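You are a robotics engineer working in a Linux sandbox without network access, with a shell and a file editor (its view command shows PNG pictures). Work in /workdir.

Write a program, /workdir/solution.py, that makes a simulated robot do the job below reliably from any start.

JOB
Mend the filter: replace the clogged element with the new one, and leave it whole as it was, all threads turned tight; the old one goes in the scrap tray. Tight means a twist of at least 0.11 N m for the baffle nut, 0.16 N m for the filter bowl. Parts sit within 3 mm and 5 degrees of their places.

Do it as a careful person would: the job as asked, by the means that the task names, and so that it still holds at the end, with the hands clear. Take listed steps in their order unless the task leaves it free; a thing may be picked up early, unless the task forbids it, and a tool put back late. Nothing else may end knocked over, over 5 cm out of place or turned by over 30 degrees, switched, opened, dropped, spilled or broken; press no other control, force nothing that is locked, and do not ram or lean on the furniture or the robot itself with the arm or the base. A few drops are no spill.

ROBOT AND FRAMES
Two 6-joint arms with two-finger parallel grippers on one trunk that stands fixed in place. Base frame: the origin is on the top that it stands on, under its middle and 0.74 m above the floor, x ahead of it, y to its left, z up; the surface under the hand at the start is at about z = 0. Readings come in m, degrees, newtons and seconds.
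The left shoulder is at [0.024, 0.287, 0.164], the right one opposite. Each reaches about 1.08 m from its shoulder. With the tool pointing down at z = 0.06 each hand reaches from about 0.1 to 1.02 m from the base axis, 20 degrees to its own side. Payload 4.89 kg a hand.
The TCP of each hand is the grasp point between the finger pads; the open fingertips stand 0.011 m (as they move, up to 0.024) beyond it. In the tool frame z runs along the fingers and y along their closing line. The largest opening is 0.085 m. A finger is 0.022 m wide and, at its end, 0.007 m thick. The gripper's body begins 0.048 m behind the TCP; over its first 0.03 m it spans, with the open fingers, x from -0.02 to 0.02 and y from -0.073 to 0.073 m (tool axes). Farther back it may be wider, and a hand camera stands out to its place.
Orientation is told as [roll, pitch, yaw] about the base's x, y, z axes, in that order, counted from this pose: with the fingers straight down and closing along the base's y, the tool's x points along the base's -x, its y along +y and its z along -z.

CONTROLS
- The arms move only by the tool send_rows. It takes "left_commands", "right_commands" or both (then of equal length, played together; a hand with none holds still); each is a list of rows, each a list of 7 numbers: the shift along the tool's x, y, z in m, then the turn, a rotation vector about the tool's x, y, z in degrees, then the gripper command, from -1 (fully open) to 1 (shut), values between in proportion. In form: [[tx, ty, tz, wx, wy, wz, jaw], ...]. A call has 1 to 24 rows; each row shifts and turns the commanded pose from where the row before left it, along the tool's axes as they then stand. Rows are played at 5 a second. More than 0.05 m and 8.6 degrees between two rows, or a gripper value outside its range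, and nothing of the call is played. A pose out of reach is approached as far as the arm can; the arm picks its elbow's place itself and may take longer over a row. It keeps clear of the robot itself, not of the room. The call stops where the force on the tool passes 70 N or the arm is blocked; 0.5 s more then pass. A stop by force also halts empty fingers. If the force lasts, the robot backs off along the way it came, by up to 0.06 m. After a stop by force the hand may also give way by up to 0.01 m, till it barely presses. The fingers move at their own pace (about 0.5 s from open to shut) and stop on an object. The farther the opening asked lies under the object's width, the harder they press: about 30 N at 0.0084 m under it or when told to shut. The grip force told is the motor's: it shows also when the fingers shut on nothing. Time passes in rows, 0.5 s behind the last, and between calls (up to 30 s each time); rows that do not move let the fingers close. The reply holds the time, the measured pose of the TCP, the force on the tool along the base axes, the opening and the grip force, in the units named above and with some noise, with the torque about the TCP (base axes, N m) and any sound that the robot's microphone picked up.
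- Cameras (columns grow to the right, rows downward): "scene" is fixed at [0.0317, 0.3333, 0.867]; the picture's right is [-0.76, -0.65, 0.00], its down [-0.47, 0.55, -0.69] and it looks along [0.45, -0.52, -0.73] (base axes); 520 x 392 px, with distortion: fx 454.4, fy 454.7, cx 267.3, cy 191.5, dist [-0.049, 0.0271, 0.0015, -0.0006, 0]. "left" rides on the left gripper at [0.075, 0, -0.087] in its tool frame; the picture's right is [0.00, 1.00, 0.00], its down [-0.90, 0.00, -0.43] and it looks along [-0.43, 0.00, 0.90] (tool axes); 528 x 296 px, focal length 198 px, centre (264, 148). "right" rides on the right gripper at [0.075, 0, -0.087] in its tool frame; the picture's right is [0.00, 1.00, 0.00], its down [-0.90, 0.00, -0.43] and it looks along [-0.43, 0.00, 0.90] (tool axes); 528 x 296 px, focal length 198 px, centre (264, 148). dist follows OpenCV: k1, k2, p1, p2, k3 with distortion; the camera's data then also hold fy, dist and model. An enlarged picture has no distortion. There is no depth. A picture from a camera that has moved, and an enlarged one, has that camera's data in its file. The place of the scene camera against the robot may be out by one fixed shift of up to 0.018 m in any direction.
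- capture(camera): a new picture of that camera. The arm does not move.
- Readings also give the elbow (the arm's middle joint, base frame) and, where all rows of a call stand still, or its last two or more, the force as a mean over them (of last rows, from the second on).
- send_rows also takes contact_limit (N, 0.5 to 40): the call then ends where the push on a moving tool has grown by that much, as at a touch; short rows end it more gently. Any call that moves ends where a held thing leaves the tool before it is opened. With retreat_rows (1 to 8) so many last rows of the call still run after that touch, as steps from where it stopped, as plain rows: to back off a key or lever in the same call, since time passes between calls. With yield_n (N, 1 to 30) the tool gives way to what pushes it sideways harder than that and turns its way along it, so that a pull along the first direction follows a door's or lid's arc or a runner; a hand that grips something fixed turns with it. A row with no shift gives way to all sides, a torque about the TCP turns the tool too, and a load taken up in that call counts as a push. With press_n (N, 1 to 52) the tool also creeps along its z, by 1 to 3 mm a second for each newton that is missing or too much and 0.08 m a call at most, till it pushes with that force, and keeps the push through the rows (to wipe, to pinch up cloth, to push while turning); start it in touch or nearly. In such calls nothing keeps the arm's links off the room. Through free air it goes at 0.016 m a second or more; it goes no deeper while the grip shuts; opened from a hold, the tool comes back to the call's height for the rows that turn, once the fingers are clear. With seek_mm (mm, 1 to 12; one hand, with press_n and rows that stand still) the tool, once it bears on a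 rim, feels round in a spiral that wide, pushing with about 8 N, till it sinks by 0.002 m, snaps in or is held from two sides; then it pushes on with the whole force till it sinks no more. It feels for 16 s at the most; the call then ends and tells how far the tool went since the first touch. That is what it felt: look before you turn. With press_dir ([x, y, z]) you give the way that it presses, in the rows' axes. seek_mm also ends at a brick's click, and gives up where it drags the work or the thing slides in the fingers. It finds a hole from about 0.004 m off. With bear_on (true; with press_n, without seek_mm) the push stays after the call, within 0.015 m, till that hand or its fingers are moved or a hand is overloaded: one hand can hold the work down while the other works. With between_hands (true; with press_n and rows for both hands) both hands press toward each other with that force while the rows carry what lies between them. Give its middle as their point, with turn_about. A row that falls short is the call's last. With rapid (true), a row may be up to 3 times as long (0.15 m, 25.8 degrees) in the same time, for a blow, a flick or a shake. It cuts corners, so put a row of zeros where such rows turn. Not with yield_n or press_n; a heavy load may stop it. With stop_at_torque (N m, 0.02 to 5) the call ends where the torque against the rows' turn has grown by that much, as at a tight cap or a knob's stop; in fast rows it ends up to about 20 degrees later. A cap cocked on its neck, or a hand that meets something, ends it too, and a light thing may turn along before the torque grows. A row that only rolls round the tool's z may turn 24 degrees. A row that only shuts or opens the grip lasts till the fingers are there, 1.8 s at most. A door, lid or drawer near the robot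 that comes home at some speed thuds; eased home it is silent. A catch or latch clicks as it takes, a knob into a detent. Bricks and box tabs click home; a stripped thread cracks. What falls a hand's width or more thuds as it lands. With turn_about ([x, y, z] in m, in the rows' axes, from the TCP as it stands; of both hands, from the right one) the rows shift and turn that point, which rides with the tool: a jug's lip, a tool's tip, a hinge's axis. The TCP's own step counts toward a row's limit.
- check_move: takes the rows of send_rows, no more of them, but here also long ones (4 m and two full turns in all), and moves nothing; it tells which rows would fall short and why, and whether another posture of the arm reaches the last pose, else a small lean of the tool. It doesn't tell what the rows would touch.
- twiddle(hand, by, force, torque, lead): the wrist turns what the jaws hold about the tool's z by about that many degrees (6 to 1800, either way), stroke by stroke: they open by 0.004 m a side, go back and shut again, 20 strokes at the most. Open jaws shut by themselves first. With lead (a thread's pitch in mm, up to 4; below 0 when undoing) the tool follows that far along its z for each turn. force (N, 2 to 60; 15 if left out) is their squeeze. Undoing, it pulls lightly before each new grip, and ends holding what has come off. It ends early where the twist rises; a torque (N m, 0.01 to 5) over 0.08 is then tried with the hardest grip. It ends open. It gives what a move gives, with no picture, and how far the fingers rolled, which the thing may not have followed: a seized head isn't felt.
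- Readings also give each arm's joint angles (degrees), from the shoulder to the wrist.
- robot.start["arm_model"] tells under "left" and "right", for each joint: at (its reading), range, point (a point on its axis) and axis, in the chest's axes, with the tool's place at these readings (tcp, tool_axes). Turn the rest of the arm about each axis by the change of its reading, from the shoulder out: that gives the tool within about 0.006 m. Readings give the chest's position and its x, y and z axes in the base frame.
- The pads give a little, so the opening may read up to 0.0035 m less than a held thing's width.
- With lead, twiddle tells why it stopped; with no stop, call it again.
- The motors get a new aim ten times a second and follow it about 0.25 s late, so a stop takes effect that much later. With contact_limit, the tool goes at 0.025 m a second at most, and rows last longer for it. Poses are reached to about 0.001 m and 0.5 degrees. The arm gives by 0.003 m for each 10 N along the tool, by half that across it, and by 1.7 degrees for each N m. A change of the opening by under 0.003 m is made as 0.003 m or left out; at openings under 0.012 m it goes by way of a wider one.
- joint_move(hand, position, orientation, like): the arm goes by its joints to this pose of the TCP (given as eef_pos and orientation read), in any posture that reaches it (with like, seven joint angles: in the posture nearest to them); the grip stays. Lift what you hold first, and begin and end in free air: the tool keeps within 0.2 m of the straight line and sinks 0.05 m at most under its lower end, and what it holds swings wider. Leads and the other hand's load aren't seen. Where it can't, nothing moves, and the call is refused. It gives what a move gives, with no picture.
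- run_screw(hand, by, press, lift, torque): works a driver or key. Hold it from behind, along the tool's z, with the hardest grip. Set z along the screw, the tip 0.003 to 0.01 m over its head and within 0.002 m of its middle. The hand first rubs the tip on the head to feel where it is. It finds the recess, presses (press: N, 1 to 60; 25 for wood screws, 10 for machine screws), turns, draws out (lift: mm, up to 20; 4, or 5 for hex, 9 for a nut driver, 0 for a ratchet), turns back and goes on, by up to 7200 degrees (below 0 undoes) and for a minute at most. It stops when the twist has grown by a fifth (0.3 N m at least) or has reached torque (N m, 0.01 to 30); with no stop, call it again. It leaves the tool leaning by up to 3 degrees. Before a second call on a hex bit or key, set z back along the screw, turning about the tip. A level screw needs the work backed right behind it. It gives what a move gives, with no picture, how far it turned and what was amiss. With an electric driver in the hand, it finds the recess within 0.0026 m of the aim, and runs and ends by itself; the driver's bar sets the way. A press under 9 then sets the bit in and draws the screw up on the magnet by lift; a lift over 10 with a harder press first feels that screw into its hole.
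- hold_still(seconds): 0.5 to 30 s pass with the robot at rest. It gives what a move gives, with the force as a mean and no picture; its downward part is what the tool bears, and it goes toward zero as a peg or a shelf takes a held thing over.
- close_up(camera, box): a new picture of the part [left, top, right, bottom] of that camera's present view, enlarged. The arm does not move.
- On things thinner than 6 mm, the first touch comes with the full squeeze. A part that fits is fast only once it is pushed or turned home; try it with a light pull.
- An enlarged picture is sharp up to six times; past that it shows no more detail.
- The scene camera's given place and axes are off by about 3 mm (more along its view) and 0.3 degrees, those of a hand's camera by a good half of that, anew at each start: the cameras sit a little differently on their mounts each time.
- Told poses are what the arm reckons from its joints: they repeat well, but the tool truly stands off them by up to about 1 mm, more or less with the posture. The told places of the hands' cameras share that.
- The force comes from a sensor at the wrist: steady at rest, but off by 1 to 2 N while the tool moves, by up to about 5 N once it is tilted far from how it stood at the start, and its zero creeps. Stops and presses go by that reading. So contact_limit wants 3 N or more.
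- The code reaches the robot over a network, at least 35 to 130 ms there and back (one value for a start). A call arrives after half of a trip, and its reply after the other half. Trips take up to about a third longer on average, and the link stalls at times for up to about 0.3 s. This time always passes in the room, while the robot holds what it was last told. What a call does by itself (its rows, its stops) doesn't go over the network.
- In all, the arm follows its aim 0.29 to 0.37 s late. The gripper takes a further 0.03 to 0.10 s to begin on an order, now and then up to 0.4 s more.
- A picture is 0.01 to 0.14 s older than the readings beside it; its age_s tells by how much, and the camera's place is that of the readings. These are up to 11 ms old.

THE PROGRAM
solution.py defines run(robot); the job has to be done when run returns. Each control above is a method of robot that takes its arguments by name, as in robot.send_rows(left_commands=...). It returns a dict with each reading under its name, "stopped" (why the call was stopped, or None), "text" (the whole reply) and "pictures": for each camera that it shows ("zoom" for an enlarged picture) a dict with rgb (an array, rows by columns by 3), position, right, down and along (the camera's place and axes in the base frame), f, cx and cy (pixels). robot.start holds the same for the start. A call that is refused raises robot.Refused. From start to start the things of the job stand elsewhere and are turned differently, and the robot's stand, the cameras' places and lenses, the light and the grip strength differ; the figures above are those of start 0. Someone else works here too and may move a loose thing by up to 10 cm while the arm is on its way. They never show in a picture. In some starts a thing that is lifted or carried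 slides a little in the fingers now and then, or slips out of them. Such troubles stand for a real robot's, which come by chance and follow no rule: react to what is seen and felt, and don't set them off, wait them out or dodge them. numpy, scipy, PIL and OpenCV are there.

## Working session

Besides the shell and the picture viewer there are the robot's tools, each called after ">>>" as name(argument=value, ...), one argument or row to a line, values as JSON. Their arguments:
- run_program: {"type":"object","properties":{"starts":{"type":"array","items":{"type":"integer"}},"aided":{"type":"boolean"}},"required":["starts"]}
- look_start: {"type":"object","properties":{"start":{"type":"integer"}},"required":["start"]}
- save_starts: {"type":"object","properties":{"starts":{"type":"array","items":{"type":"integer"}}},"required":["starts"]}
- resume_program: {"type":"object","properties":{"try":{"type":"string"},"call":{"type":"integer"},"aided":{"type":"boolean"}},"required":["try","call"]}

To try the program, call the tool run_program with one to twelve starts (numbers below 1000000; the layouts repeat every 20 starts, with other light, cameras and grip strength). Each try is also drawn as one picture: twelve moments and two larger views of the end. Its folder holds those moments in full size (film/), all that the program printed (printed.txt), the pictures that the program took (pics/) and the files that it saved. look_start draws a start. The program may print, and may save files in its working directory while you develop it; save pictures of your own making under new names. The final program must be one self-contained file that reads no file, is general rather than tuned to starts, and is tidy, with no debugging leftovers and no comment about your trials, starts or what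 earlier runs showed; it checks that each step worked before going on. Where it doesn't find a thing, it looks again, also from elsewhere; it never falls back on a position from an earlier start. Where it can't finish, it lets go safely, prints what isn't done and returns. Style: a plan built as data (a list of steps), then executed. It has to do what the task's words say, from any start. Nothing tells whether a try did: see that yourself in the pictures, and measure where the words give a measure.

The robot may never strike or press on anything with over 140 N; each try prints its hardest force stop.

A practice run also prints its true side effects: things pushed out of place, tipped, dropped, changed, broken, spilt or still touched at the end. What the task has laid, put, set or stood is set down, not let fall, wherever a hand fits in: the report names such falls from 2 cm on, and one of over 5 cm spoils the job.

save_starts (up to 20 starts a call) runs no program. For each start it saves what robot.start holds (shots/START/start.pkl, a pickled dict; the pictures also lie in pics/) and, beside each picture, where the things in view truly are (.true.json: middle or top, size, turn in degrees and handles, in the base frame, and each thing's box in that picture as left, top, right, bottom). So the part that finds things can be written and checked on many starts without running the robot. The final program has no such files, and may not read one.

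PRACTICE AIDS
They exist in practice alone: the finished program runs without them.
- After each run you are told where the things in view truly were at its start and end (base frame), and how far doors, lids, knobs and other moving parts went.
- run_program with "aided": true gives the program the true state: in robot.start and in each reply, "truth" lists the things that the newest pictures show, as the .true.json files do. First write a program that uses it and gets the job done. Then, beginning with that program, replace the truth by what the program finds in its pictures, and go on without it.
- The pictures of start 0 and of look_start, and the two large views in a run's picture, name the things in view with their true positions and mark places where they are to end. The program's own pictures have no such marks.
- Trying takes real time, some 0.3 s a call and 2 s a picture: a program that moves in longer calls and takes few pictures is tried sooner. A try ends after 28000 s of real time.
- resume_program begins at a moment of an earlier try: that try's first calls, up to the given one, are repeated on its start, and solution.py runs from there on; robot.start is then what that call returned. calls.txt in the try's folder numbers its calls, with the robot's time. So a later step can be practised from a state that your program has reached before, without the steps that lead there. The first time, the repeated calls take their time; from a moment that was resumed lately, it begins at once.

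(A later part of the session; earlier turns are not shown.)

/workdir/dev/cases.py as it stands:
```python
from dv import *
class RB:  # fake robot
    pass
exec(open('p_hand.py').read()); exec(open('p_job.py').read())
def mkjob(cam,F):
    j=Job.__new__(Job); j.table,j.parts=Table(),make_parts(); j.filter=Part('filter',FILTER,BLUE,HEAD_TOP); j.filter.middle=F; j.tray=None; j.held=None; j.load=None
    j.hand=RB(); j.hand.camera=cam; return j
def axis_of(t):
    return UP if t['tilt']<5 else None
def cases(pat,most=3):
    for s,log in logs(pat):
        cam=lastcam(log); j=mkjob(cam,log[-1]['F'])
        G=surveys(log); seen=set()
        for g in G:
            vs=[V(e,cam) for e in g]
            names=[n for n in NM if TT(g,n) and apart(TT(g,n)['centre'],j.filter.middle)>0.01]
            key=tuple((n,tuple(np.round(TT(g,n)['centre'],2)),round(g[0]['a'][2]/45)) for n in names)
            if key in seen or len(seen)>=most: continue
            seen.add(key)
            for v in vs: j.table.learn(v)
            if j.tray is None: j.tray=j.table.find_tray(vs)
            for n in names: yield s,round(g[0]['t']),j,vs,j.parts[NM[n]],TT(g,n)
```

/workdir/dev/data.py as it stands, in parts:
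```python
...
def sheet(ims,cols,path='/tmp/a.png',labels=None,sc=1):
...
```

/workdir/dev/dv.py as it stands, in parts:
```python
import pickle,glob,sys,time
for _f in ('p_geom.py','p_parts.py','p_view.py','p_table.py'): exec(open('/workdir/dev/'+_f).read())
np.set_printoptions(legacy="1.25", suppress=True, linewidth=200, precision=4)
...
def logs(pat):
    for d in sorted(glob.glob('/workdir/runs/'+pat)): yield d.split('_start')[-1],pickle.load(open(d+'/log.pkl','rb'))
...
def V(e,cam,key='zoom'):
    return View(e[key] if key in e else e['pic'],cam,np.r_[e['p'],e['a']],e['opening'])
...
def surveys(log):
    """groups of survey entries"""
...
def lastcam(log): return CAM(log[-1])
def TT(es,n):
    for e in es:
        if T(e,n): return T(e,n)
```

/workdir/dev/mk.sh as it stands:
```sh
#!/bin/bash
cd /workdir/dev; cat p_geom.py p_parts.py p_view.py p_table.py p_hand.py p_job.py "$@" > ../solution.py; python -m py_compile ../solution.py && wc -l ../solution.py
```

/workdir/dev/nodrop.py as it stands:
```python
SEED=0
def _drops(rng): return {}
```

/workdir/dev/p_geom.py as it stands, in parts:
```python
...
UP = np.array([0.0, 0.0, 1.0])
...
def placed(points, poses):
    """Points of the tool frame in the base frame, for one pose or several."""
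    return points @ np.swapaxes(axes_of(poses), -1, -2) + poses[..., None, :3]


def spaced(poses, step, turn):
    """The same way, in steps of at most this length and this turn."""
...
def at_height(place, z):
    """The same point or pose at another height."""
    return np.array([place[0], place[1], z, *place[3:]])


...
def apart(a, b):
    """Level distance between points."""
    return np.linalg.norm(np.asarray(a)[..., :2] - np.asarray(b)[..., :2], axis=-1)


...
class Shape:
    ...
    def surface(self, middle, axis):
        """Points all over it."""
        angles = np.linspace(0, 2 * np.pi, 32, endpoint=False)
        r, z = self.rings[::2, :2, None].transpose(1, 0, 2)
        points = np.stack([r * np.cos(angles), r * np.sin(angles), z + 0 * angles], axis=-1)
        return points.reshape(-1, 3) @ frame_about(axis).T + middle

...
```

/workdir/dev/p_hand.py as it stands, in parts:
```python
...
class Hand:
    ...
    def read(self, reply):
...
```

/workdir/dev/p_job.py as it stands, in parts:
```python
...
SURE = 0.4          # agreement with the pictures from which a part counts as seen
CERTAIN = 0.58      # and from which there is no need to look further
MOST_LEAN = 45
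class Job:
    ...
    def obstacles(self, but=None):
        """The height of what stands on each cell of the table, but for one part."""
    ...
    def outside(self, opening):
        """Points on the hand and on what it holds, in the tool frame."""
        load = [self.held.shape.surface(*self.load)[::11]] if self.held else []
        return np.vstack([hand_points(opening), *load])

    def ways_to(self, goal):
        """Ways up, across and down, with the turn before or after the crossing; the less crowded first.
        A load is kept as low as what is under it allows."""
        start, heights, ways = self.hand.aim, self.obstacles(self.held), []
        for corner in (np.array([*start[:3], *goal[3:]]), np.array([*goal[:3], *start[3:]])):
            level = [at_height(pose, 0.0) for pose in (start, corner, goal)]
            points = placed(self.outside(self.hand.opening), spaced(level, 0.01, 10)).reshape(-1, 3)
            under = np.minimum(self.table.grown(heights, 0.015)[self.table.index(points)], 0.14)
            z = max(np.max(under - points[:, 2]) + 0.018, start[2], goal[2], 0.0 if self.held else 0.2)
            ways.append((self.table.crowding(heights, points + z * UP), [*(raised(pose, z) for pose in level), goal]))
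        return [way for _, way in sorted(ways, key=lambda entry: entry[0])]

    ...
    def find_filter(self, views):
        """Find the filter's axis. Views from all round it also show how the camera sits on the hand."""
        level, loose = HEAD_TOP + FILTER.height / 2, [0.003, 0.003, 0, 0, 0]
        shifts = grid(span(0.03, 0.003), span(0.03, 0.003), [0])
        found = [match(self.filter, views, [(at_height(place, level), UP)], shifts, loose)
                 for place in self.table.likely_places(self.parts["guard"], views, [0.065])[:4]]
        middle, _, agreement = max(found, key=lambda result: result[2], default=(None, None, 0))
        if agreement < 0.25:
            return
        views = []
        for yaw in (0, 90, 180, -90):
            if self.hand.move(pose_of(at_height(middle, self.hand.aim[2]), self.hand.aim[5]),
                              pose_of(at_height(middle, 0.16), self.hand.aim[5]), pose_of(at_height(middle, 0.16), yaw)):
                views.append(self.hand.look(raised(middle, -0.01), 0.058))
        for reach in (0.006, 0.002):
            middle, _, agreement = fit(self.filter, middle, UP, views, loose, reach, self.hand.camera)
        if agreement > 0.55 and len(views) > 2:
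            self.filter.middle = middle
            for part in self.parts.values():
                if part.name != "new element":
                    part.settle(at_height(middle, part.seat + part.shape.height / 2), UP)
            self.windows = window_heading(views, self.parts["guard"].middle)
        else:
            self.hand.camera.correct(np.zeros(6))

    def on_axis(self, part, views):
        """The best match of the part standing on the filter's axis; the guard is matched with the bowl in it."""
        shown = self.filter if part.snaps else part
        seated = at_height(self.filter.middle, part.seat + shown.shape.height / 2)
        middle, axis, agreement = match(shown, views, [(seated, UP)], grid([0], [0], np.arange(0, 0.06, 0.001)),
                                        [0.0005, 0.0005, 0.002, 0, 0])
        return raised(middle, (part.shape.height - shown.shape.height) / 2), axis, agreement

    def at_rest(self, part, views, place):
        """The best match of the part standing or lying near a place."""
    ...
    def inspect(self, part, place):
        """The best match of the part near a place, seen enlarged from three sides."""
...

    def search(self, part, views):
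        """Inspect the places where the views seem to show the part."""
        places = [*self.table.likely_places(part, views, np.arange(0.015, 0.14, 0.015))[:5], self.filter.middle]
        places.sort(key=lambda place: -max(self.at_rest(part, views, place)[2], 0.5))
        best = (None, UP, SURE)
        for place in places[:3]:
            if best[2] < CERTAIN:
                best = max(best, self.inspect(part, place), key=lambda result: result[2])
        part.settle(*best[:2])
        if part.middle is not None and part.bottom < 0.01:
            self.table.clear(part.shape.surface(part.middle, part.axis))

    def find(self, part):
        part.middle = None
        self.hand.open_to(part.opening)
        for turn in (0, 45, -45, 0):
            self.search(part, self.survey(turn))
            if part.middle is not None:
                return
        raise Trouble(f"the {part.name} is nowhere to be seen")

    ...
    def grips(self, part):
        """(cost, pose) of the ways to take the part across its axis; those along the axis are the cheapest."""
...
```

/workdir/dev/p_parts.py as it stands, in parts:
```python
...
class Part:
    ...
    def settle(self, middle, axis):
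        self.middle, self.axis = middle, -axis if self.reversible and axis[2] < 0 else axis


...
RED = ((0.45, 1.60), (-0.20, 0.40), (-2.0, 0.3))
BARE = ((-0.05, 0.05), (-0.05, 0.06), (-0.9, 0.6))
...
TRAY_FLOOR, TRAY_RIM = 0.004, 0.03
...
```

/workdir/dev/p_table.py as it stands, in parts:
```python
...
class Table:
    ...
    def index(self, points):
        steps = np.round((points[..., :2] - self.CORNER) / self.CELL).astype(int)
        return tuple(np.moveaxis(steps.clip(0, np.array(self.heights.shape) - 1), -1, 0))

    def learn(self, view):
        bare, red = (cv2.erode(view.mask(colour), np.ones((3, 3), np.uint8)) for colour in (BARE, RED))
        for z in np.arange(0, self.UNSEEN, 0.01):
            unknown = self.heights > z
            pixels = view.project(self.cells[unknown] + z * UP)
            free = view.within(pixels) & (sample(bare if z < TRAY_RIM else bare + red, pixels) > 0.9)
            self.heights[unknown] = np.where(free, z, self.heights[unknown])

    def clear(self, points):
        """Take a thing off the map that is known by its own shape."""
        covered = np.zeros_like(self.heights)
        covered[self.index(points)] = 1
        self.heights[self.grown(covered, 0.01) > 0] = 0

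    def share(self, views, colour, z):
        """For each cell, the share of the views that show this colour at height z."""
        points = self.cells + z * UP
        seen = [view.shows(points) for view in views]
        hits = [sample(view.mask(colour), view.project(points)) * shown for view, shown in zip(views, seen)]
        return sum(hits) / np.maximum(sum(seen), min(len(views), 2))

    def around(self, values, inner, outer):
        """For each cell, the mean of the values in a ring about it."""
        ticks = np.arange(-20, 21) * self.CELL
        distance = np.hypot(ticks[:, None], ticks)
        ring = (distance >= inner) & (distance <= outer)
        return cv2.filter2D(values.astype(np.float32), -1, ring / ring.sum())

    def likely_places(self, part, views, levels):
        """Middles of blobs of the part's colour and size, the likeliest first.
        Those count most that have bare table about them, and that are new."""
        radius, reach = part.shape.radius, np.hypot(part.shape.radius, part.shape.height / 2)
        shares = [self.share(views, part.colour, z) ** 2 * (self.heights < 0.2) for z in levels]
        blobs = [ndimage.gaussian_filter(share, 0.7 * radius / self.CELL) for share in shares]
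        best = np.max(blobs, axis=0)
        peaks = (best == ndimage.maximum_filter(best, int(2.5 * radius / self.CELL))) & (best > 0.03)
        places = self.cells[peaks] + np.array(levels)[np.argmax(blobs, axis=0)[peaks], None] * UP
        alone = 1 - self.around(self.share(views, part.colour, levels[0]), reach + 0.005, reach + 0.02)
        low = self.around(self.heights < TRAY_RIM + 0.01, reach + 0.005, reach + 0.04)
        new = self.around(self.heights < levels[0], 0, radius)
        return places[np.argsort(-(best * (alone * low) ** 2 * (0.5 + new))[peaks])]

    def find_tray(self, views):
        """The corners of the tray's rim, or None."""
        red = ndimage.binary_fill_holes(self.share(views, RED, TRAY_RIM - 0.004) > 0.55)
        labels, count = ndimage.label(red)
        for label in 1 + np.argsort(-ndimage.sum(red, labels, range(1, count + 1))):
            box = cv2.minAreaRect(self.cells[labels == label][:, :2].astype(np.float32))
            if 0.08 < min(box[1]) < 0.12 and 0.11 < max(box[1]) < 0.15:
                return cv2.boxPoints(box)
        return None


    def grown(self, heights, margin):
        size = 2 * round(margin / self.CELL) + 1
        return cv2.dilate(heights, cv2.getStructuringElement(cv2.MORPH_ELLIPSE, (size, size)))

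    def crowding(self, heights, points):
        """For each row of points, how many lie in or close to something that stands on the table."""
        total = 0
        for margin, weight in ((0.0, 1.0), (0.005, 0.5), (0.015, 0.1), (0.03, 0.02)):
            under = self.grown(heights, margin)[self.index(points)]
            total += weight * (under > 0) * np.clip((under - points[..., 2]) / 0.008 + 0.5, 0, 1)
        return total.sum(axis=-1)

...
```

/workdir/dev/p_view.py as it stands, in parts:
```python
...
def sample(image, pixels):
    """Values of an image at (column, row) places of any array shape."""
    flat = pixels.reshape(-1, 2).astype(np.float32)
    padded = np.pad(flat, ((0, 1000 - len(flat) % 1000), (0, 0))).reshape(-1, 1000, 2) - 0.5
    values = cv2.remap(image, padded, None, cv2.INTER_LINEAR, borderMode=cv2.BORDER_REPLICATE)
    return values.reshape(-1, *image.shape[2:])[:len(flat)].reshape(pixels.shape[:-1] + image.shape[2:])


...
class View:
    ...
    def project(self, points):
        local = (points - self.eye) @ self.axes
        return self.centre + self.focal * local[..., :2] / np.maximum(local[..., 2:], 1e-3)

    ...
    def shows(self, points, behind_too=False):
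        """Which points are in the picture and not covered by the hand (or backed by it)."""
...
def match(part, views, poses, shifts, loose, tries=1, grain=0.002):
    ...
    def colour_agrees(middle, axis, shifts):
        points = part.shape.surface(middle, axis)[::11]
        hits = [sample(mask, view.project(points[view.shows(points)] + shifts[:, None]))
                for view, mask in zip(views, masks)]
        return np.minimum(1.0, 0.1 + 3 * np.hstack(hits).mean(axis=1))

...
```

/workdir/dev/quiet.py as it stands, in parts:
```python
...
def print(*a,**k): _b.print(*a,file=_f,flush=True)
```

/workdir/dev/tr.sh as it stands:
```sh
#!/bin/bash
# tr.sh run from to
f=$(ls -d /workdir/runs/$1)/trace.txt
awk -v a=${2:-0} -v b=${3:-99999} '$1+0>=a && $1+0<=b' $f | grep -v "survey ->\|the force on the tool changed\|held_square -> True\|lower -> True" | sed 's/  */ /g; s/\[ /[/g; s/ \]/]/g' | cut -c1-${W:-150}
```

```bash
cd /workdir/dev && cat > ed.py <<'E'
def sub(f,a,b,n=1):
    s=open(f).read(); assert s.count(a)>=1,(f,a); open(f,'w').write(s.replace(a,b,n))
def between(f,a,b,new):
    s=open(f).read(); i=s.index(a); k=s.index(b,i+len(a)); open(f,'w').write(s[:i]+new+s[k:])
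J='p_job.py'
E
python - <<'E'
from ed import *
sub('p_view.py','''        hits = [sample(mask, view.project(points[view.shows(points)] + shifts[:, None]))
                for view, mask in zip(views, masks)]
        return np.minimum(1.0, 0.1 + 3 * np.hstack(hits).mean(axis=1))''','''        hits = np.hstack([sample(mask, view.project(points[view.shows(points)] + shifts[:, None]))
                          for view, mask in zip(views, masks)])
        return np.minimum(1.0, 0.1 + 3 * hits.sum(axis=1) / max(hits.shape[1], 1))''')
between('p_table.py','    def likely_places','    def find_tray','''    def likely_places(self, part, views, levels):
        """(promise, middle) of the blobs of the part's colour and size, the likeliest first.
        Those count most that have bare table about them, and that stand where nothing stood before."""
        radius, reach = part.shape.radius, np.hypot(part.shape.radius, part.shape.height / 2)
        shares = [self.share(views, part.colour, z) for z in levels]
        blobs = [self.around(share ** 2 * (self.grown(self.heights, 0.01) < 0.2), 0, radius + 0.002) for share in shares]
        best = ndimage.gaussian_filter(np.max(blobs, axis=0), 1)
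        peaks = (best == ndimage.maximum_filter(best, 2 * int(radius / self.CELL) + 1)) & (best > 0.05)
        places = self.cells[peaks] + np.array(levels)[np.argmax(blobs, axis=0)[peaks], None] * UP
        alone = 1 - self.around(shares[0], reach + 0.003, reach + 0.015)
        bare = self.around(self.share(views, BARE, 0.0) + self.share(views, RED, TRAY_FLOOR), reach + 0.005, reach + 0.025)
        new = self.around(self.heights < levels[0], 0, radius)
        promise = best * alone ** 2 * (0.2 + bare) * (0.5 + new)
        return sorted(zip(promise[peaks], places), key=lambda entry: -entry[0])

''')
sub(J,'for place in self.table.likely_places(self.parts["guard"]','for _, place in self.table.likely_places(self.parts["guard"]')
between(J,'    def search','    def find(','''    def suspects(self, part, views):
        """The few places at which the views seem to show the part, the likeliest first."""
        places = self.table.likely_places(part, views, [0.9 * part.shape.radius, 0.7 * part.shape.height, 0.055])[:6]
        scores = [(promise * self.at_rest(part, views, place)[2] ** 3, place) for promise, place in places]
        scores.append((max(self.on_axis(part, views)[2] ** 3, 0.01), self.filter.middle))
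        return [place for _, place in sorted(scores, key=lambda entry: -entry[0])[:3]], sorted(scores, key=lambda entry: -entry[0])

    def search(self, part, views):
        """Inspect the places where the views seem to show the part."""
        best = (None, UP, SURE)
        for place in self.suspects(part, views):
            if best[2] < CERTAIN:
                best = max(best, self.inspect(part, place), key=lambda result: result[2])
        part.settle(*best[:2])
        if part.middle is not None and part.bottom < 0.01:
            self.table.clear(part.shape.surface(part.middle, part.axis))

''')
E
cat > t2.py <<'E'
from cases import *
for s,t,j,vs,part,tr in cases(sys.argv[1],2):
    t0=time.time(); c=np.array(tr['centre'])
    _,S=j.suspects(part,vs)
    print(s,t,part.name[:5],*[f"{'*' if apart(p,c)<0.024 else ''}{q:.3f}"+('' if apart(p,c)<0.024 else str((p-j.filter.middle)[:2].round(2))) for q,p in S[:3]],f'{time.time()-t0:.0f}s',flush=True)
E
(python t2.py '025_start6[0-4]' > /tmp/o1 2>&1 & python t2.py '025_start6[5-9]' > /tmp/o2 2>&1; wait); cat /tmp/o1 /tmp/o2 | cut -c1-130
```

```text
60 8 new e 0.029[ 0.17 -0.23] 0.014[0.12 0.06] 0.014[ 0.16 -0.33] 9s
60 382 bowl *0.612 0.011[-0.02 -0.01] 0.010[0. 0.] 7s
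60 382 new e 0.032[ 0.17 -0.23] 0.016[ 0.16 -0.32] 0.014[ 0.12 -0.03] 8s
60 382 guard *0.270 0.010[0. 0.] 0.001[-0.16  0.52] 4s
61 8 new e *0.068 0.036[-0.03  0.03] 0.012[-0.1  -0.39] 8s
61 654 bowl *0.434 0.010[0. 0.] 0.009[-0.01 -0.  ] 7s
61 654 nut *0.187 0.027[-0.1 -0.4] 0.020[-0.11 -0.36] 10s
61 654 new e *0.056 0.040[0. 0.] 0.039[-0.03  0.03] 8s
61 654 old e *0.059 0.010[0. 0.] 0.000[-0.    0.03] 4s
61 654 guard *0.239 0.010[0. 0.] 0.001[-0.18  0.5 ] 3s
62 7 new e 0.088[ 0.16 -0.24] 0.066[ 0.17 -0.6 ] 0.017[ 0.12 -0.14] 9s
62 174 new e 0.031[ 0.16 -0.25] 0.012[ 0.12 -0.13] 0.011[ 0.13 -0.04] 8s
63 5 new e *0.079 0.076[ 0.16 -0.26] 0.029[ 0.13 -0.1 ] 8s
63 590 bowl *0.536 0.018[ 0.01 -0.61] 0.011[-0.01 -0.  ] 12s
63 590 nut *0.357 0.017[-0.11  0.  ] 0.015[-0.1 -0.4] 10s
63 590 new e 0.106[0. 0.] 0.080[ 0.16 -0.25] *0.077 9s
63 590 old e *0.077 0.010[0. 0.] 0.002[-0.08 -0.58] 5s
63 590 guard *0.271 0.010[0. 0.] 0.001[-0.17  0.35] 5s
64 8 new e *0.067 0.046[ 0.01 -0.37] 0.033[ 0.17 -0.24] 9s
64 614 bowl *0.485 0.010[0. 0.] 0.010[-0.02 -0.01] 10s
64 614 nut *0.244 0.026[-0.21 -0.28] 0.019[-0.12 -0.  ] 10s
64 614 new e *0.081 0.074[0. 0.] 0.032[ 0.17 -0.24] 8s
64 614 old e *0.070 0.010[0. 0.] 3s
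64 614 guard *0.306 0.010[0. 0.] 0.002[-0.3   0.09] 5s
65 8 new e 0.103[ 0.17 -0.23] *0.054 0.028[-0.03  0.03] 9s
65 557 bowl *0.568 0.012[0.27 0.35] 0.011[-0.01 -0.  ] 11s
65 557 nut *0.245 0.045[-0.1  -0.48] 0.044[-0.1 -0.4] 10s
65 557 new e 0.081[0. 0.] *0.050 0.033[ 0.17 -0.24] 9s
65 557 old e *0.057 0.010[0. 0.] 3s
65 557 guard *0.393 0.010[0. 0.] 0.001[-0.18  0.46] 5s
66 7 new e *0.063 0.033[-0.03 -0.03] 0.028[ 0.16 -0.26] 9s
66 150 new e *0.060 0.034[-0.03 -0.04] 0.029[ 0.16 -0.26] 10s
66 150 guard *0.263 0.010[0. 0.] 0.002[-0.21  0.3 ] 5s
67 7 new e *0.093 0.020[-0.03 -0.03] 0.014[ 0.16 -0.55] 8s
68 8 new e *0.064 0.056[ 0.17 -0.24] 0.017[ 0.16 -0.36] 9s
68 565 bowl *0.805 0.014[-0.02 -0.01] 0.012[0. 0.] 7s
68 565 nut *0.430 0.034[-0.11 -0.04] 0.023[-0.1 -0.4] 9s
68 565 new e 0.076[0. 0.] *0.070 0.036[ 0.17 -0.23] 7s
68 565 old e *0.068 0.010[0. 0.] 2s
68 565 guard *0.317 0.010[0. 0.] 0.002[-0.3   0.09] 5s
69 7 new e 0.110[ 0.17 -0.23] *0.053 0.016[ 0.16 -0.45] 8s
69 178 new e 0.077[ 0.16 -0.24] *0.054 0.014[ 0.13 -0.08] 9s
```

```bash
cd /workdir/dev && python - <<'E'
from ed import *
sub(J,', 0.7 * part.shape.height, 0.055])[:6]',', 0.7 * part.shape.height])[:6]')
sub(J,'max(self.on_axis(part, views)[2] ** 3, 0.01)','max(0.25 * self.on_axis(part, views)[2] ** 3, 0.01)')
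E
sed -i 's/^    t0=time.time(); c=/    if part.name not in("nut","new element"): continue\n    t0=time.time(); c=/' t2.py
(python t2.py '025_start6[0-4]' > /tmp/o1 2>&1 & python t2.py '025_start6[5-9]' > /tmp/o2 2>&1; wait); cat /tmp/o1 /tmp/o2 | cut -c1-130
```

```text
60 8 new e *0.069 0.010[0. 0.] 0.006[0.17 0.22] 6s
60 382 new e *0.042 0.033[-0.03 -0.37] 0.024[-0.03 -0.03] 6s
61 8 new e *0.068 0.036[-0.03  0.03] 0.018[-0.03 -0.03] 7s
61 654 nut *0.187 0.027[-0.1 -0.4] 0.015[-0.11  0.06] 8s
61 654 new e *0.056 0.039[-0.03  0.03] 0.021[0.27 0.33] 7s
62 7 new e *0.058 0.030[ 0.18 -0.6 ] 0.024[-0.04  0.  ] 7s
62 174 new e *0.058 0.013[-0.04  0.  ] 0.010[0. 0.] 6s
63 5 new e *0.079 0.023[-0.04  0.02] 0.020[0.22 0.35] 6s
63 590 nut *0.357 0.017[-0.11  0.  ] 0.015[-0.1 -0.4] 6s
63 590 new e *0.077 0.027[-0.03 -0.03] 0.026[0. 0.] 6s
64 8 new e *0.067 0.046[ 0.01 -0.37] 0.015[-0.03 -0.04] 8s
64 614 nut *0.244 0.019[-0.12 -0.  ] 0.010[0. 0.] 9s
64 614 new e *0.081 0.039[ 0.01 -0.37] 0.025[-0.03  0.03] 8s
65 8 new e *0.054 0.028[-0.03  0.03] 0.010[0. 0.] 7s
65 557 nut *0.245 0.045[-0.1  -0.48] 0.044[-0.1 -0.4] 6s
65 557 new e *0.050 0.027[-0.03  0.03] 0.020[0. 0.] 7s
66 7 new e *0.063 0.033[-0.03 -0.03] 0.017[ 0.2  -0.65] 7s
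66 150 new e *0.060 0.034[-0.03 -0.04] 0.019[ 0.2  -0.65] 8s
67 7 new e *0.093 0.020[-0.03 -0.03] 0.014[-0.03  0.03] 7s
68 8 new e *0.064 0.020[ 0.01 -0.38] 0.014[-0.04 -0.03] 6s
68 565 nut *0.430 0.034[-0.11 -0.04] 0.023[-0.1 -0.4] 6s
68 565 new e *0.070 0.025[0.22 0.28] 0.020[-0.03  0.03] 5s
69 7 new e *0.053 0.020[-0.04  0.  ] 0.019[ 0.   -0.37] 7s
69 178 new e *0.054 0.014[-0.04 -0.  ] 0.014[ 0.13 -0.08] 9s
```

```bash
cd /workdir/dev && python - <<'E'
from ed import *
sub(J,''', sorted(scores, key=lambda entry: -entry[0])
''','''
''')
sub(J,'CERTAIN = 0.58 ','CERTAIN = 0.5  ')
E
cat > t3.py <<'E'
from cases import *
ims=[];lab=[]
for s,log in logs('025_start6*'):
    cam=lastcam(log); j=mkjob(cam,log[-1]['F']); g=surveys(log)[0]; vs=[V(e,cam) for e in g]
    for v in vs: j.table.learn(v)
    j.tray=j.table.find_tray(vs); p=j.parts['new element']; t=TT(g,'new element') 
    if not t: continue
    p.settle(np.array(t['centre']),UP); j.table.clear(p.shape.surface(p.middle,UP))
    costs,poses=map(np.array,zip(*j.grips(p))); H=j.obstacles(p)
    cr=j.table.crowding(H,placed(j.outside(p.opening),poses)); tot=costs+cr
    z=poses[:,4]==0; i=np.argmin(np.where(z,tot,99)); k=np.argmin(np.where(~z,tot,99))
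    print(s,(p.middle-j.filter.middle)[:2].round(3),'upright yaw',poses[i,5],round(cr[i],2),'leaned',poses[k,4:],round(tot[k],2))
    a,b=j.table.index(p.middle); h=np.pad(H,30)[a:a+61,b:b+61][::-1,::-1]
    im=cv2.resize(cv2.applyColorMap((h.clip(0,.1)/0.1*255).astype(np.uint8),cv2.COLORMAP_JET)[...,::-1],None,fx=4,fy=4,interpolation=0).copy()
    for q in placed(j.outside(p.opening),poses[i]):
        if q[2]<0.1: cv2.circle(im,(int(122-(q[1]-p.middle[1])*800),int(122-(q[0]-p.middle[0])*800)),1,(255,255,255),-1)
    ims.append(im); lab.append(s)
sheet(ims,5,labels=lab)
E
python t3.py
```

```text
60 [-0.061  0.041] upright yaw -30.0 0.33 leaned [ 15. -15.] 2.6
61 [-0.088 -0.025] upright yaw 0.0 0.0 leaned [15.  0.] 2.26
62 [-0.011 -0.08 ] upright yaw -90.0 0.22 leaned [15. 90.] 2.75
63 [ 0.021 -0.083] upright yaw -90.0 0.08 leaned [15. 90.] 2.52
64 [ 0.06  -0.072] upright yaw -45.0 5.73 leaned [-15. -30.] 2.53
65 [-0.038 -0.066] upright yaw 60.0 0.27 leaned [-15.  60.] 2.65
66 [-0.144 -0.093] upright yaw 0.0 0.0 leaned [15.  0.] 2.25
67 [-0.059 -0.133] upright yaw -75.0 0.35 leaned [-15. -75.] 2.4
68 [0.024 0.065] upright yaw 75.0 0.58 leaned [15. 75.] 3.08
69 [-0.044 -0.067] upright yaw 60.0 0.12 leaned [15. 60.] 2.49
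```

View /tmp/a.png

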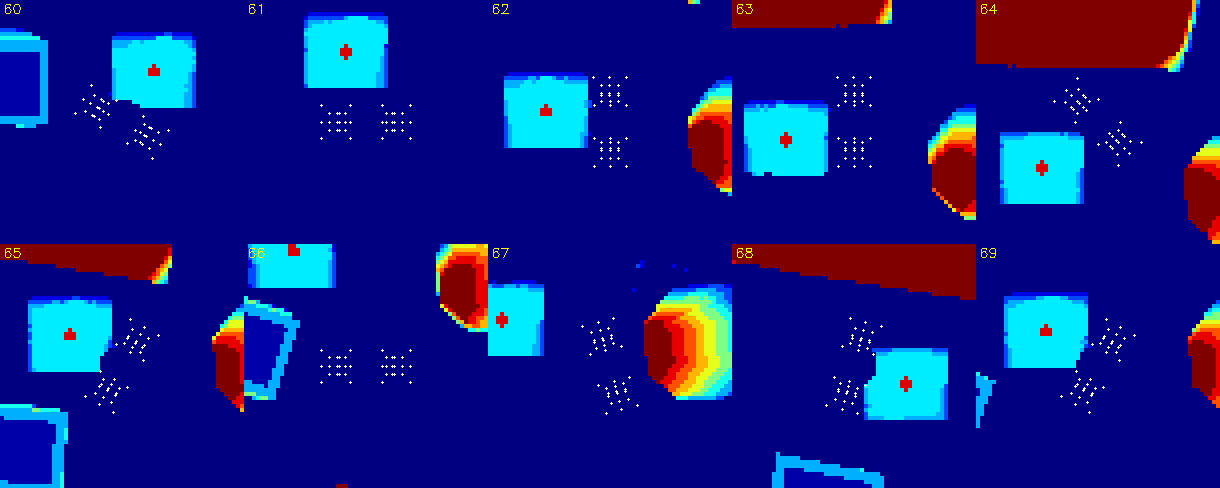

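```bash
cd /workdir/dev && python - <<'E'
from ed import *
between(J,'''            level = [at_height(pose, 0.0) for pose in (start, corner, goal)]''','''        return [way for _, way in sorted''','''            level = spaced([at_height(pose, 0.0) for pose in (start, corner, goal)], 0.01, 10)
            points = placed(outside, level).reshape(-1, 3)
            under = np.minimum(self.table.grown(heights, 0.015)[self.table.index(points)], 0.14)
            z = max(np.max(under - points[:, 2]) + 0.018, 0.0 if self.held else 0.2)
            way = [at_height(pose, max(pose[2], z)) for pose in (start, corner, goal)]
            ways.append((self.table.crowding(heights, placed(outside, spaced(way, 0.01, 10))).sum(), [*way, goal]))
''')
sub(J,'''start, heights, ways = self.hand.aim, self.obstacles(self.held), []''','''start, heights, outside, ways = self.hand.aim, self.obstacles(self.held), self.outside(self.hand.opening), []''')
E
./mk.sh trace.py nodrop.py
```

```text
1245 ../solution.py
```

>>> run_program(
  starts=[70,71,72,73,74,75,76,77,78,79,82,85],
  aided=true,
)

```text
start 70: the program ran to its end; ended at 962 s after 367 calls; force stops 0; side effects: none; picture: runs/026_start70/film.png
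truly, at the start (base frame, m): new element middle [0.28, -0.129, 0.018], turned 62.0 degrees; filter bowl middle [0.298, -0.05, 0.081], turned -90.0 degrees; bowl guard middle [0.298, -0.05, 0.065], turned -90.0 degrees; scrap tray top [0.134, 0.066, 0.004], turned -101.0 degrees; pallet leaflet middle [0.576, -0.5, 0.133], turned -90.0 degrees; filter leaflet middle [0.487, -0.018, 0.133], turned -92.0 degrees
truly, at the end (base frame, m): filter bowl middle [0.298, -0.05, 0.081], turned -85.0 degrees; bowl guard middle [0.298, -0.05, 0.065], turned -91.0 degrees; clogged element middle [0.134, 0.067, 0.022], turned -131.0 degrees; scrap tray top [0.134, 0.066, 0.004], turned -101.0 degrees; filter leaflet middle [0.487, -0.018, 0.133], turned -92.0 degrees; scrap tray middle [0.134, 0.066, 0.015], turned -101.0 degrees; pallet plate middle [0.268, -0.3, 0.022], turned -86.0 degrees
The filter is mended.

start 71: the program ran to its end; ended at 983 s after 370 calls; force stops 0; side effects: none; picture: runs/026_start71/film.png
truly, at the start (base frame, m): new element middle [0.238, -0.071, 0.018], turned 97.0 degrees; filter bowl middle [0.348, 0.0, 0.081], turned -90.0 degrees; bowl guard middle [0.348, 0.0, 0.065], turned -90.0 degrees; scrap tray top [0.381, 0.191, 0.004], turned -87.0 degrees; filter leaflet middle [0.577, 0.05, 0.133], turned -81.0 degrees; scrap tray middle [0.381, 0.191, 0.015], turned -87.0 degrees; pallet leaflet middle [0.627, -0.45, 0.133], turned -90.0 degrees; pallet plate middle [0.318, -0.25, 0.022], turned -86.0 degrees
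truly, at the end (base frame, m): filter bowl middle [0.348, 0.0, 0.081], turned -81.0 degrees; bowl guard middle [0.348, 0.0, 0.065], turned -89.0 degrees; clogged element middle [0.379, 0.19, 0.022], turned -90.0 degrees; scrap tray top [0.381, 0.191, 0.004], turned -87.0 degrees; filter leaflet middle [0.577, 0.05, 0.133], turned -81.0 degrees; scrap tray middle [0.381, 0.191, 0.015], turned -87.0 degrees; pallet plate middle [0.318, -0.25, 0.022], turned -86.0 degrees
The filter is mended.

start 72: the program ran to its end; ended at 991 s after 370 calls; force stops 0; side effects: none; picture: runs/026_start72/film.png
truly, at the start (base frame, m): new element middle [0.235, -0.092, 0.018], turned 55.0 degrees; filter bowl middle [0.348, 0.0, 0.081], turned -90.0 degrees; bowl guard middle [0.348, 0.0, 0.065], turned -90.0 degrees; scrap tray top [0.259, 0.171, 0.004], turned -102.0 degrees; filter leaflet middle [0.577, 0.102, 0.133], turned -89.0 degrees; pallet leaflet middle [0.627, -0.45, 0.133], turned -90.0 degrees; pallet plate middle [0.318, -0.25, 0.022], turned -86.0 degrees
truly, at the end (base frame, m): filter bowl middle [0.348, 0.0, 0.081], turned -74.0 degrees; bowl guard middle [0.348, 0.0, 0.065], turned -90.0 degrees; clogged element middle [0.262, 0.168, 0.022], turned -90.0 degrees; scrap tray top [0.259, 0.171, 0.004], turned -102.0 degrees; filter leaflet middle [0.577, 0.102, 0.133], turned -89.0 degrees; scrap tray middle [0.259, 0.171, 0.015], turned -102.0 degrees; pallet plate middle [0.318, -0.25, 0.022], turned -86.0 degrees
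The filter is mended.

start 73: the program ran to its end; ended at 934 s after 342 calls; force stops 0; side effects: none; picture: runs/026_start73/film.png
truly, at the start (base frame, m): new element middle [0.277, -0.137, 0.018], turned 135.0 degrees; filter bowl middle [0.298, -0.05, 0.081], turned -90.0 degrees; bowl guard middle [0.298, -0.05, 0.065], turned -90.0 degrees; scrap tray top [0.267, 0.105, 0.004], turned -109.0 degrees; filter leaflet middle [0.499, 0.076, 0.133], turned -95.0 degrees; pallet leaflet middle [0.576, -0.5, 0.133], turned -90.0 degrees; scrap tray middle [0.267, 0.105, 0.015], turned -109.0 degrees; pallet plate middle [0.268, -0.3, 0.022], turned -86.0 degrees
truly, at the end (base frame, m): filter bowl middle [0.298, -0.05, 0.081], turned -87.0 degrees; bowl guard middle [0.298, -0.05, 0.065], turned -90.0 degrees; clogged element middle [0.268, 0.099, 0.022], turned -90.0 degrees; scrap tray top [0.267, 0.105, 0.004], turned -109.0 degrees; filter leaflet middle [0.499, 0.076, 0.133], turned -95.0 degrees; scrap tray middle [0.267, 0.105, 0.015], turned -109.0 degrees; pallet plate middle [0.268, -0.3, 0.022], turned -86.0 degrees
The filter is mended.

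start 74: the program ran to its end; ended at 957 s after 397 calls; force stops 0; side effects: none; picture: runs/026_start74/film.png
truly, at the start (base frame, m): new element middle [0.235, -0.14, 0.018], turned -164.0 degrees; filter bowl middle [0.298, 0.0, 0.081], turned -90.0 degrees; bowl guard middle [0.298, 0.0, 0.065], turned -90.0 degrees; scrap tray top [0.188, 0.131, 0.004], turned -129.0 degrees; filter leaflet middle [0.525, 0.113, 0.133], turned -75.0 degrees; pallet leaflet middle [0.577, -0.45, 0.133], turned -90.0 degrees; pallet plate middle [0.268, -0.25, 0.022], turned -86.0 degrees
truly, at the end (base frame, m): filter bowl middle [0.298, 0.0, 0.081], turned -86.0 degrees; bowl guard middle [0.298, 0.0, 0.065], turned -84.0 degrees; clogged element middle [0.184, 0.131, 0.022], turned -120.0 degrees; scrap tray top [0.188, 0.131, 0.004], turned -129.0 degrees; filter leaflet middle [0.525, 0.113, 0.133], turned -75.0 degrees; scrap tray middle [0.188, 0.131, 0.015], turned -129.0 degrees; pallet plate middle [0.268, -0.25, 0.022], turned -86.0 degrees
The filter is mended.

start 75: the program ran to its end; ended at 1109 s after 493 calls; force stops 0; side effects: none; picture: runs/026_start75/film.png
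truly, at the start (base frame, m): new element middle [0.391, -0.226, 0.018], turned 39.0 degrees; filter bowl middle [0.348, -0.15, 0.081], turned -90.0 degrees; bowl guard middle [0.348, -0.15, 0.065], turned -90.0 degrees; scrap tray top [0.181, -0.114, 0.004], turned 65.0 degrees; filter leaflet middle [0.633, -0.07, 0.133], turned -91.0 degrees; pallet plate middle [0.318, -0.4, 0.022], turned -86.0 degrees; pallet leaflet middle [0.627, -0.6, 0.133], turned -90.0 degrees; pallet foot middle [0.248, -0.56, 0.021], turned -90.0 degrees; scrap tray middle [0.181, -0.114, 0.015], turned 65.0 degrees; pallet foot middle [0.248, -0.64, 0.021], turned -90.0 degrees
truly, at the end (base frame, m): new element middle [0.348, -0.15, 0.063], turned 101.0 degrees; filter bowl middle [0.348, -0.15, 0.081], turned -79.0 degrees; bowl guard middle [0.348, -0.15, 0.065], turned -84.0 degrees; scrap tray middle [0.181, -0.114, 0.015], turned 65.0 degrees; filter leaflet middle [0.633, -0.07, 0.133], turned -91.0 degrees; pallet plate middle [0.318, -0.4, 0.022], turned -86.0 degrees
The filter is mended.

start 76: the program ran to its end; ended at 998 s after 357 calls; force stops 0; side effects: none; picture: runs/026_start76/film.png
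truly, at the start (base frame, m): new element middle [0.195, -0.09, 0.018], turned 132.0 degrees; filter bowl middle [0.298, -0.1, 0.081], turned -90.0 degrees; bowl guard middle [0.298, -0.1, 0.065], turned -90.0 degrees; scrap tray top [0.198, 0.086, 0.004], turned -88.0 degrees; filter leaflet middle [0.55, 0.023, 0.133], turned -92.0 degrees; pallet leaflet middle [0.577, -0.55, 0.133], turned -90.0 degrees; pallet plate middle [0.268, -0.35, 0.022], turned -86.0 degrees
truly, at the end (base frame, m): filter bowl middle [0.298, -0.1, 0.081], turned -87.0 degrees; bowl guard middle [0.298, -0.1, 0.065], turned -90.0 degrees; clogged element middle [0.197, 0.086, 0.022], turned -90.0 degrees; scrap tray top [0.198, 0.086, 0.004], turned -88.0 degrees; filter leaflet middle [0.55, 0.023, 0.133], turned -92.0 degrees; scrap tray middle [0.198, 0.086, 0.015], turned -88.0 degrees; pallet plate middle [0.268, -0.35, 0.022], turned -86.0 degrees
The filter is mended.

start 77: the program ran to its end; ended at 953 s after 353 calls; force stops 0; side effects: none; picture: runs/026_start77/film.png
truly, at the start (base frame, m): new element middle [0.216, -0.192, 0.018], turned -71.0 degrees; filter bowl middle [0.248, -0.1, 0.081], turned -90.0 degrees; bowl guard middle [0.248, -0.1, 0.065], turned -90.0 degrees; scrap tray top [0.103, -0.17, 0.004], turned 92.0 degrees; filter leaflet middle [0.471, -0.089, 0.133], turned -100.0 degrees; pallet leaflet middle [0.527, -0.55, 0.133], turned -90.0 degrees; pad holder middle [0.258, -0.74, 0.007], turned -90.0 degrees
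truly, at the end (base frame, m): filter bowl middle [0.248, -0.1, 0.081], turned -100.0 degrees; bowl guard middle [0.248, -0.1, 0.065], turned -89.0 degrees; clogged element middle [0.106, -0.169, 0.022], turned -90.0 degrees; scrap tray top [0.103, -0.17, 0.004], turned 92.0 degrees; filter leaflet middle [0.471, -0.089, 0.133], turned -100.0 degrees; scrap tray middle [0.103, -0.17, 0.015], turned 92.0 degrees; pallet plate middle [0.218, -0.35, 0.022], turned -86.0 degrees
The filter is mended.

start 78: the program ran to its end; ended at 982 s after 380 calls; force stops 0; side effects: none; picture: runs/026_start78/film.png
truly, at the start (base frame, m): new element middle [0.218, -0.151, 0.018], turned -13.0 degrees; filter bowl middle [0.298, -0.05, 0.081], turned -90.0 degrees; bowl guard middle [0.298, -0.05, 0.065], turned -90.0 degrees; scrap tray top [0.307, 0.105, 0.004], turned -61.0 degrees; pallet leaflet middle [0.576, -0.5, 0.133], turned -90.0 degrees; filter leaflet middle [0.532, -0.039, 0.133], turned -98.0 degrees; pallet plate middle [0.268, -0.3, 0.022], turned -86.0 degrees; scrap tray middle [0.307, 0.105, 0.015], turned -61.0 degrees
truly, at the end (base frame, m): filter bowl middle [0.298, -0.05, 0.081], turned -73.0 degrees; bowl guard middle [0.298, -0.05, 0.065], turned -90.0 degrees; clogged element middle [0.307, 0.106, 0.022], turned -60.0 degrees; scrap tray top [0.307, 0.105, 0.004], turned -61.0 degrees; filter leaflet middle [0.532, -0.039, 0.133], turned -98.0 degrees; scrap tray middle [0.307, 0.105, 0.015], turned -61.0 degrees; pallet plate middle [0.268, -0.3, 0.022], turned -86.0 degrees
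The filter is mended.

start 79: the program ran to its end; ended at 1404 s after 732 calls; force stops 0; side effects: none; picture: runs/026_start79/film.png
truly, at the start (base frame, m): new element middle [0.212, 0.021, 0.018], turned 83.0 degrees; filter bowl middle [0.348, 0.0, 0.081], turned -90.0 degrees; bowl guard middle [0.348, 0.0, 0.065], turned -90.0 degrees; scrap tray top [0.309, 0.18, 0.004], turned -58.0 degrees; filter leaflet middle [0.552, 0.028, 0.133], turned -91.0 degrees; scrap tray middle [0.309, 0.18, 0.015], turned -58.0 degrees; pallet leaflet middle [0.627, -0.45, 0.133], turned -90.0 degrees; pallet plate middle [0.318, -0.25, 0.022], turned -86.0 degrees
truly, at the end (base frame, m): filter bowl middle [0.348, 0.0, 0.081], turned -88.0 degrees; bowl guard middle [0.348, 0.0, 0.065], turned -149.0 degrees; clogged element middle [0.305, 0.178, 0.022], turned -76.0 degrees; scrap tray top [0.309, 0.18, 0.004], turned -58.0 degrees; filter leaflet middle [0.552, 0.028, 0.133], turned -91.0 degrees; scrap tray middle [0.309, 0.18, 0.015], turned -58.0 degrees; pallet plate middle [0.318, -0.25, 0.022], turned -86.0 degrees
The filter is mended.

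start 82: the program ran to its end; ended at 996 s after 396 calls; force stops 0; side effects: none; picture: runs/026_start82/film.png
truly, at the start (base frame, m): new element middle [0.337, -0.08, 0.018], turned 45.0 degrees; filter bowl middle [0.348, 0.0, 0.081], turned -90.0 degrees; bowl guard middle [0.348, 0.0, 0.065], turned -90.0 degrees; scrap tray top [0.281, 0.171, 0.004], turned -54.0 degrees; filter leaflet middle [0.606, 0.007, 0.133], turned -97.0 degrees; pallet leaflet middle [0.627, -0.45, 0.133], turned -90.0 degrees; pallet plate middle [0.318, -0.25, 0.022], turned -86.0 degrees
truly, at the end (base frame, m): new element middle [0.347, 0.0, 0.063], turned 135.0 degrees; filter bowl middle [0.348, 0.0, 0.081], turned -86.0 degrees; bowl guard middle [0.348, 0.0, 0.065], turned -89.0 degrees; clogged element middle [0.28, 0.171, 0.022], turned -60.0 degrees; scrap tray top [0.281, 0.171, 0.004], turned -54.0 degrees; filter leaflet middle [0.606, 0.007, 0.133], turned -97.0 degrees; scrap tray middle [0.281, 0.171, 0.015], turned -54.0 degrees; pallet plate middle [0.318, -0.25, 0.022], turned -86.0 degrees
The filter is mended.

start 85: the program ran to its end; ended at 1069 s after 425 calls; force stops 0; side effects: none; picture: runs/026_start85/film.png
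truly, at the start (base frame, m): new element middle [0.31, -0.116, 0.018], turned -152.0 degrees; filter bowl middle [0.348, -0.05, 0.081], turned -90.0 degrees; bowl guard middle [0.348, -0.05, 0.065], turned -90.0 degrees; scrap tray top [0.203, 0.026, 0.004], turned -94.0 degrees; filter leaflet middle [0.543, 0.023, 0.133], turned -99.0 degrees; pallet leaflet middle [0.626, -0.5, 0.133], turned -90.0 degrees
truly, at the end (base frame, m): filter bowl middle [0.348, -0.05, 0.081], turned -61.0 degrees; bowl guard middle [0.348, -0.05, 0.065], turned -88.0 degrees; clogged element middle [0.202, 0.027, 0.022], turned -90.0 degrees; scrap tray top [0.203, 0.026, 0.004], turned -94.0 degrees; filter leaflet middle [0.543, 0.023, 0.133], turned -99.0 degrees; scrap tray middle [0.203, 0.026, 0.015], turned -94.0 degrees; pallet plate middle [0.318, -0.3, 0.022], turned -86.0 degrees
The filter is mended.
```

```bash
cd /workdir/dev && cat > an.sh <<'E'
#!/bin/bash
# anomalies of a batch
for d in /workdir/runs/$1; do echo "== $(basename $d) $(tail -1 $d/trace.txt | cut -c1-40) $(tail -1 $d/printed.txt | cut -c1-90)"; ./tr.sh $(basename $d) | grep -i "RAISES\|SOUND\|STOP\|False\|noreach\|PRESS\|INJECT\|search ->\|Traceback" | grep -v "heard: pop\|heard: snap\|pick_up RAISES\|park RAISES" | sed 's/stopped in row.*hand)://; s/the commanded pose.*now the//' | awk 'NR>1' | head -${2:-10} | cut -c1-${W:-125}; done
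E
chmod +x an.sh; ./an.sh '026_*'; grep -h "twiddle" ../runs/026_*/trace.txt | grep -v "None" | sed 's/\[.*//' | awk '{$1="";$3="";$4="";print}' | sort | uniq -c; for s in 74 75 79; do grep -h "windows\|yaw_as" ../runs/026_start$s/trace.txt | sed 's/.*windows/windows/; s/.*->//' | tr '\n' ' '; echo; done
```

```text
== 026_start70  961.6  END cpu 16 pics 46 The filter is mended.
 571.9 STOP send_rows  it sank and bears again, or is held from two sides; the com [0.2978, -0.0511, 0.0863] [0.2, 1.7, 
 571.9 PRESS ['t: 571.9', 'right_eef_pos: [0.2978, -0.0511, 0.0863]', 'right_orientation: [0.5, -0.3, -0.2]', 'right_force: [
== 026_start71  982.5  END cpu 14 pics 46 The filter is mended.
== 026_start72  990.7  END cpu 15 pics 46 The filter is mended.
== 026_start73  934.1  END cpu 16 pics 46 The filter is mended.
== 026_start74  957.0  END cpu 17 pics 51 The filter is mended.
 503.1 noreach# 1 right hand would fall short: row 3 (row 3: the arm would meet the other arm; short by 0.0 m and 5.0 degrees
 522.4 held_square -> False 
== 026_start75 1109.0  END cpu 39 pics 68 The filter is mended.
 547.4 confirm RAISES Astray 
 599.2 search -> [0.3323 -0.5186 0.0244] err [-58.7 -292.6 6.4] tilt 51/0 q 0.64
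 611.7 confirm RAISES Astray 
 663.7 search -> [0.3904 -0.2271 0.0189] err [-0.6 -1.1 0.9] tilt 0/0 q 0.20
== 026_start76  998.3  END cpu 15 pics 46 The filter is mended.
 589.1 STOP send_rows  it sank and bears again, or is held from two sides; the com [0.2981, -0.1003, 0.0862] [-0.4, -0.7
 589.1 PRESS ['t: 589.1', 'right_eef_pos: [0.2981, -0.1003, 0.0862]', 'right_orientation: [-0.2, 0.1, -0.1]', 'right_force: [
== 026_start77  952.8  END cpu 16 pics 46 The filter is mended.
== 026_start78  982.3  END cpu 16 pics 46 The filter is mended.
== 026_start79 1404.1  END cpu 67 pics 118 The filter is mended.
 102.3 approach RAISES Astray 
 103.5 SOUND heard: thud
 146.4 search -> [0.2011 -0.0104 0.0284] err [0.1 -0.4 -0.6] tilt 90/90 q 0.57
 148.0 noreach# 1 right hand would fall short: row 1, 2, 3, 4, 5 (row 1: the arm would meet the other arm; short by 0.0 m and
 631.3 confirm RAISES Astray 
 693.8 search -> [0.5451 -0.5956 0.0149] err [339.1 -637.6 -3.1] tilt 56/0 q 0.59
 706.3 confirm RAISES Astray 
 772.6 search -> [0.5478 -0.6164 0.0113] err [341.8 -658.4 -6.7] tilt 56/0 q 0.61
 786.1 confirm RAISES Astray 
 841.1 search -> [0.2059 0.0416 0.0181] err [-0.1 -0.4 0.1] tilt 0/0 q 0.15
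== 026_start82  996.4  END cpu 23 pics 52 The filter is mended.
 577.5 STOP send_rows  it sank and bears again, or is held from two sides; the com [0.3484, 0.0007, 0.0847] [-0.6, -0.9,
 577.5 PRESS ['t: 577.5', 'right_eef_pos: [0.3484, 0.0007, 0.0847]', 'right_orientation: [-0.2, 0.4, -0.2]', 'right_force: [-
== 026_start85 1068.7  END cpu 23 pics 57 The filter is mended.
 812.7 confirm RAISES Astray 
 860.9 search -> [0.3446 0.2169 0.0443] err [-0.4 -0.1 -0.7] tilt 0/0 q 0.13
     20  twiddle   it has come off its thread and is still held
      1  twiddle   it turns too hard, or the strokes slip, at about 1.14 N m
     24  twiddle   the twist at the wrist rose to the torque asked for
windows -29.6  0.000   0.000   0.000   0.220  
windows -30.0  0.000   0.000   0.000   0.304  
windows -29.8  0.000   0.000   0.000   0.000   26.921   -20.436  
```

```bash
cd /workdir/dev && grep -B3 -A3 "too hard" ../runs/026_*/trace.txt | cut -c9-220; echo; W=170 ./tr.sh 026_start75 535 690; echo; W=170 ./tr.sh 026_start79 85 230
```

```text
026_start72/trace.txt- 136.4     STOP send_rows stopped in row 3 (right hand): the force on the tool changed by as much as was asked; the  [0.3468, -0.0, 0.0905] [0.9, 0.1, 0.1]
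026_start72/trace.txt- 200.1     twiddle -1125.0 -731.0 None [0.3474, -0.0003, 0.096] [-0.3, 0.1, -169.1] 0.0728
026_start72/trace.txt- 207.6     STOP send_rows stopped in row 2 (right hand): the force on the tool changed by as much as was asked; the  [0.3475, -0.0003, 0.096] [0.2, 0.2, -0.4]
026_start72/trace.txt: 271.9     twiddle -394.0 -392.0 it turns too hard, or the strokes slip, at about 1.14 N m [0.3477, -0.0002, 0.0992] [-0.2, -0.5, 4.3] 0.0721
026_start72/trace.txt- 276.0     STOP send_rows stopped in row 3 (right hand): the force on the tool changed by as much as was asked; the  [0.3478, -0.0003, 0.0994] [0.3, -0.1, 0.0]
026_start72/trace.txt- 285.8     twiddle -240.0 -190.0 it has come off its thread and is still held [0.3479, -0.0001, 0.105] [0.2, -0.2, -165.6] 0.0484
026_start72/trace.txt- 286.9   park

 536.8 confirm -> [0.1803 -0.114 0.022] err [0.3 0. -0.] tilt 0/0 q 0.67
 536.8 carry_out put_on fitted new element
 536.8 pick_up new element
 546.3 approach -> [0.3318 -0.5113 0.0366 0. 30. 90.3289] 
 547.4 confirm RAISES Astray 
 547.4 pick_up RAISES Astray 
 547.4 find new element
 583.2 search new element <7>
 599.2 anyhow -> ([0.3323 -0.5186 0.0244] [0.0045 -0.7763 0.6303] 0.637) err [-58.7 -292.6 6.4] tilt 51/0
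 599.2 inspect -> ([0.3323 -0.5186 0.0244] [0.0045 -0.7763 0.6303] 0.637) err [-58.7 -292.6 6.4] tilt 51/0
 599.2 search -> [0.3323 -0.5186 0.0244] err [-58.7 -292.6 6.4] tilt 51/0 q 0.64
 599.2 pick_up new element
 610.7 approach -> [0.3323 -0.5152 0.0369 0. -15. -89.6687] 
 611.7 confirm RAISES Astray 
 611.7 pick_up RAISES Astray 
 611.7 find new element
 647.6 search new element <7>
 663.7 inspect -> ([0.3904 -0.2271 0.0189] [0. -0. 1.] 0.544) err [-0.6 -1.1 0.9] tilt 0/0
 663.7 search -> [0.3904 -0.2271 0.0189] err [-0.6 -1.1 0.9] tilt 0/0 q 0.20
 663.7 pick_up new element
 670.7 approach -> [0.3904 -0.2271 0.0409 0. 0. -60.] 
 671.7 confirm -> [0.3913 -0.2267 0.0189] err [0.3 -0.7 0.9] tilt 0/0 q 0.69
 674.6 confirm -> [0.3911 -0.2265 0.0189] err [0.1 -0.5 0.9] tilt 0/0 q 0.65

 96.8 SOUND heard: pop
 96.8 park
 97.9 measure_load -> True [-0.2 -0.1 19.6] [0. 0. -1.] err [-0.2 -0.4 -0.5] tilt 0/0 q 0.71
 102.3 approach RAISES Astray 
 102.3 park RAISES Astray 
 102.3 find guard
 103.5 SOUND heard: thud
 134.8 search guard <7>
 146.4 inspect -> ([0.2011 -0.0104 0.0284] [-0.4443 0.8959 0.0002] 0.569) err [0.1 -0.4 -0.6] tilt 90/90
 146.4 search -> [0.2011 -0.0104 0.0284] err [0.1 -0.4 -0.6] tilt 90/90 q 0.57
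 146.4 pick_up guard
 148.0 noreach# 1 right hand would fall short: row 1, 2, 3, 4, 5 (row 1: the arm would meet the other arm; short by 0.0 m and 10.0 degrees; no clear posture reaches the
 154.1 approach -> [0.2052 -0.0186 0.0376 0. 45. -63.6233] 
 155.1 confirm -> [0.2012 -0.0106 0.0284] err [0.2 -0.6 -0.6] tilt 90/90 q 0.88
 160.0 confirm -> [0.2011 -0.0107 0.0284] err [0.1 -0.7 -0.6] tilt 90/90 q 0.83
 173.6 park
 174.7 measure_load -> True [-0.2 -0.1 14.8] [0.73 0.01 0.68] err [-0.7 0.2 -0.9] tilt 88/90 q 0.71
 183.3 approach -> [0.2257 -0.0702 0.0402 0. -45. 30.] 
 190.1 confirm -> [0.2346 -0.0652 0.029] err [-0.4 -0.2 -0.] tilt 0/180 q 0.86
 190.1 carry_out take_off set_aside bowl
 190.1 pick_up bowl
 199.1 approach -> [0.3478 -0.0006 0.09 0. 0. 0.] 
 211.9 unscrew bowl
```

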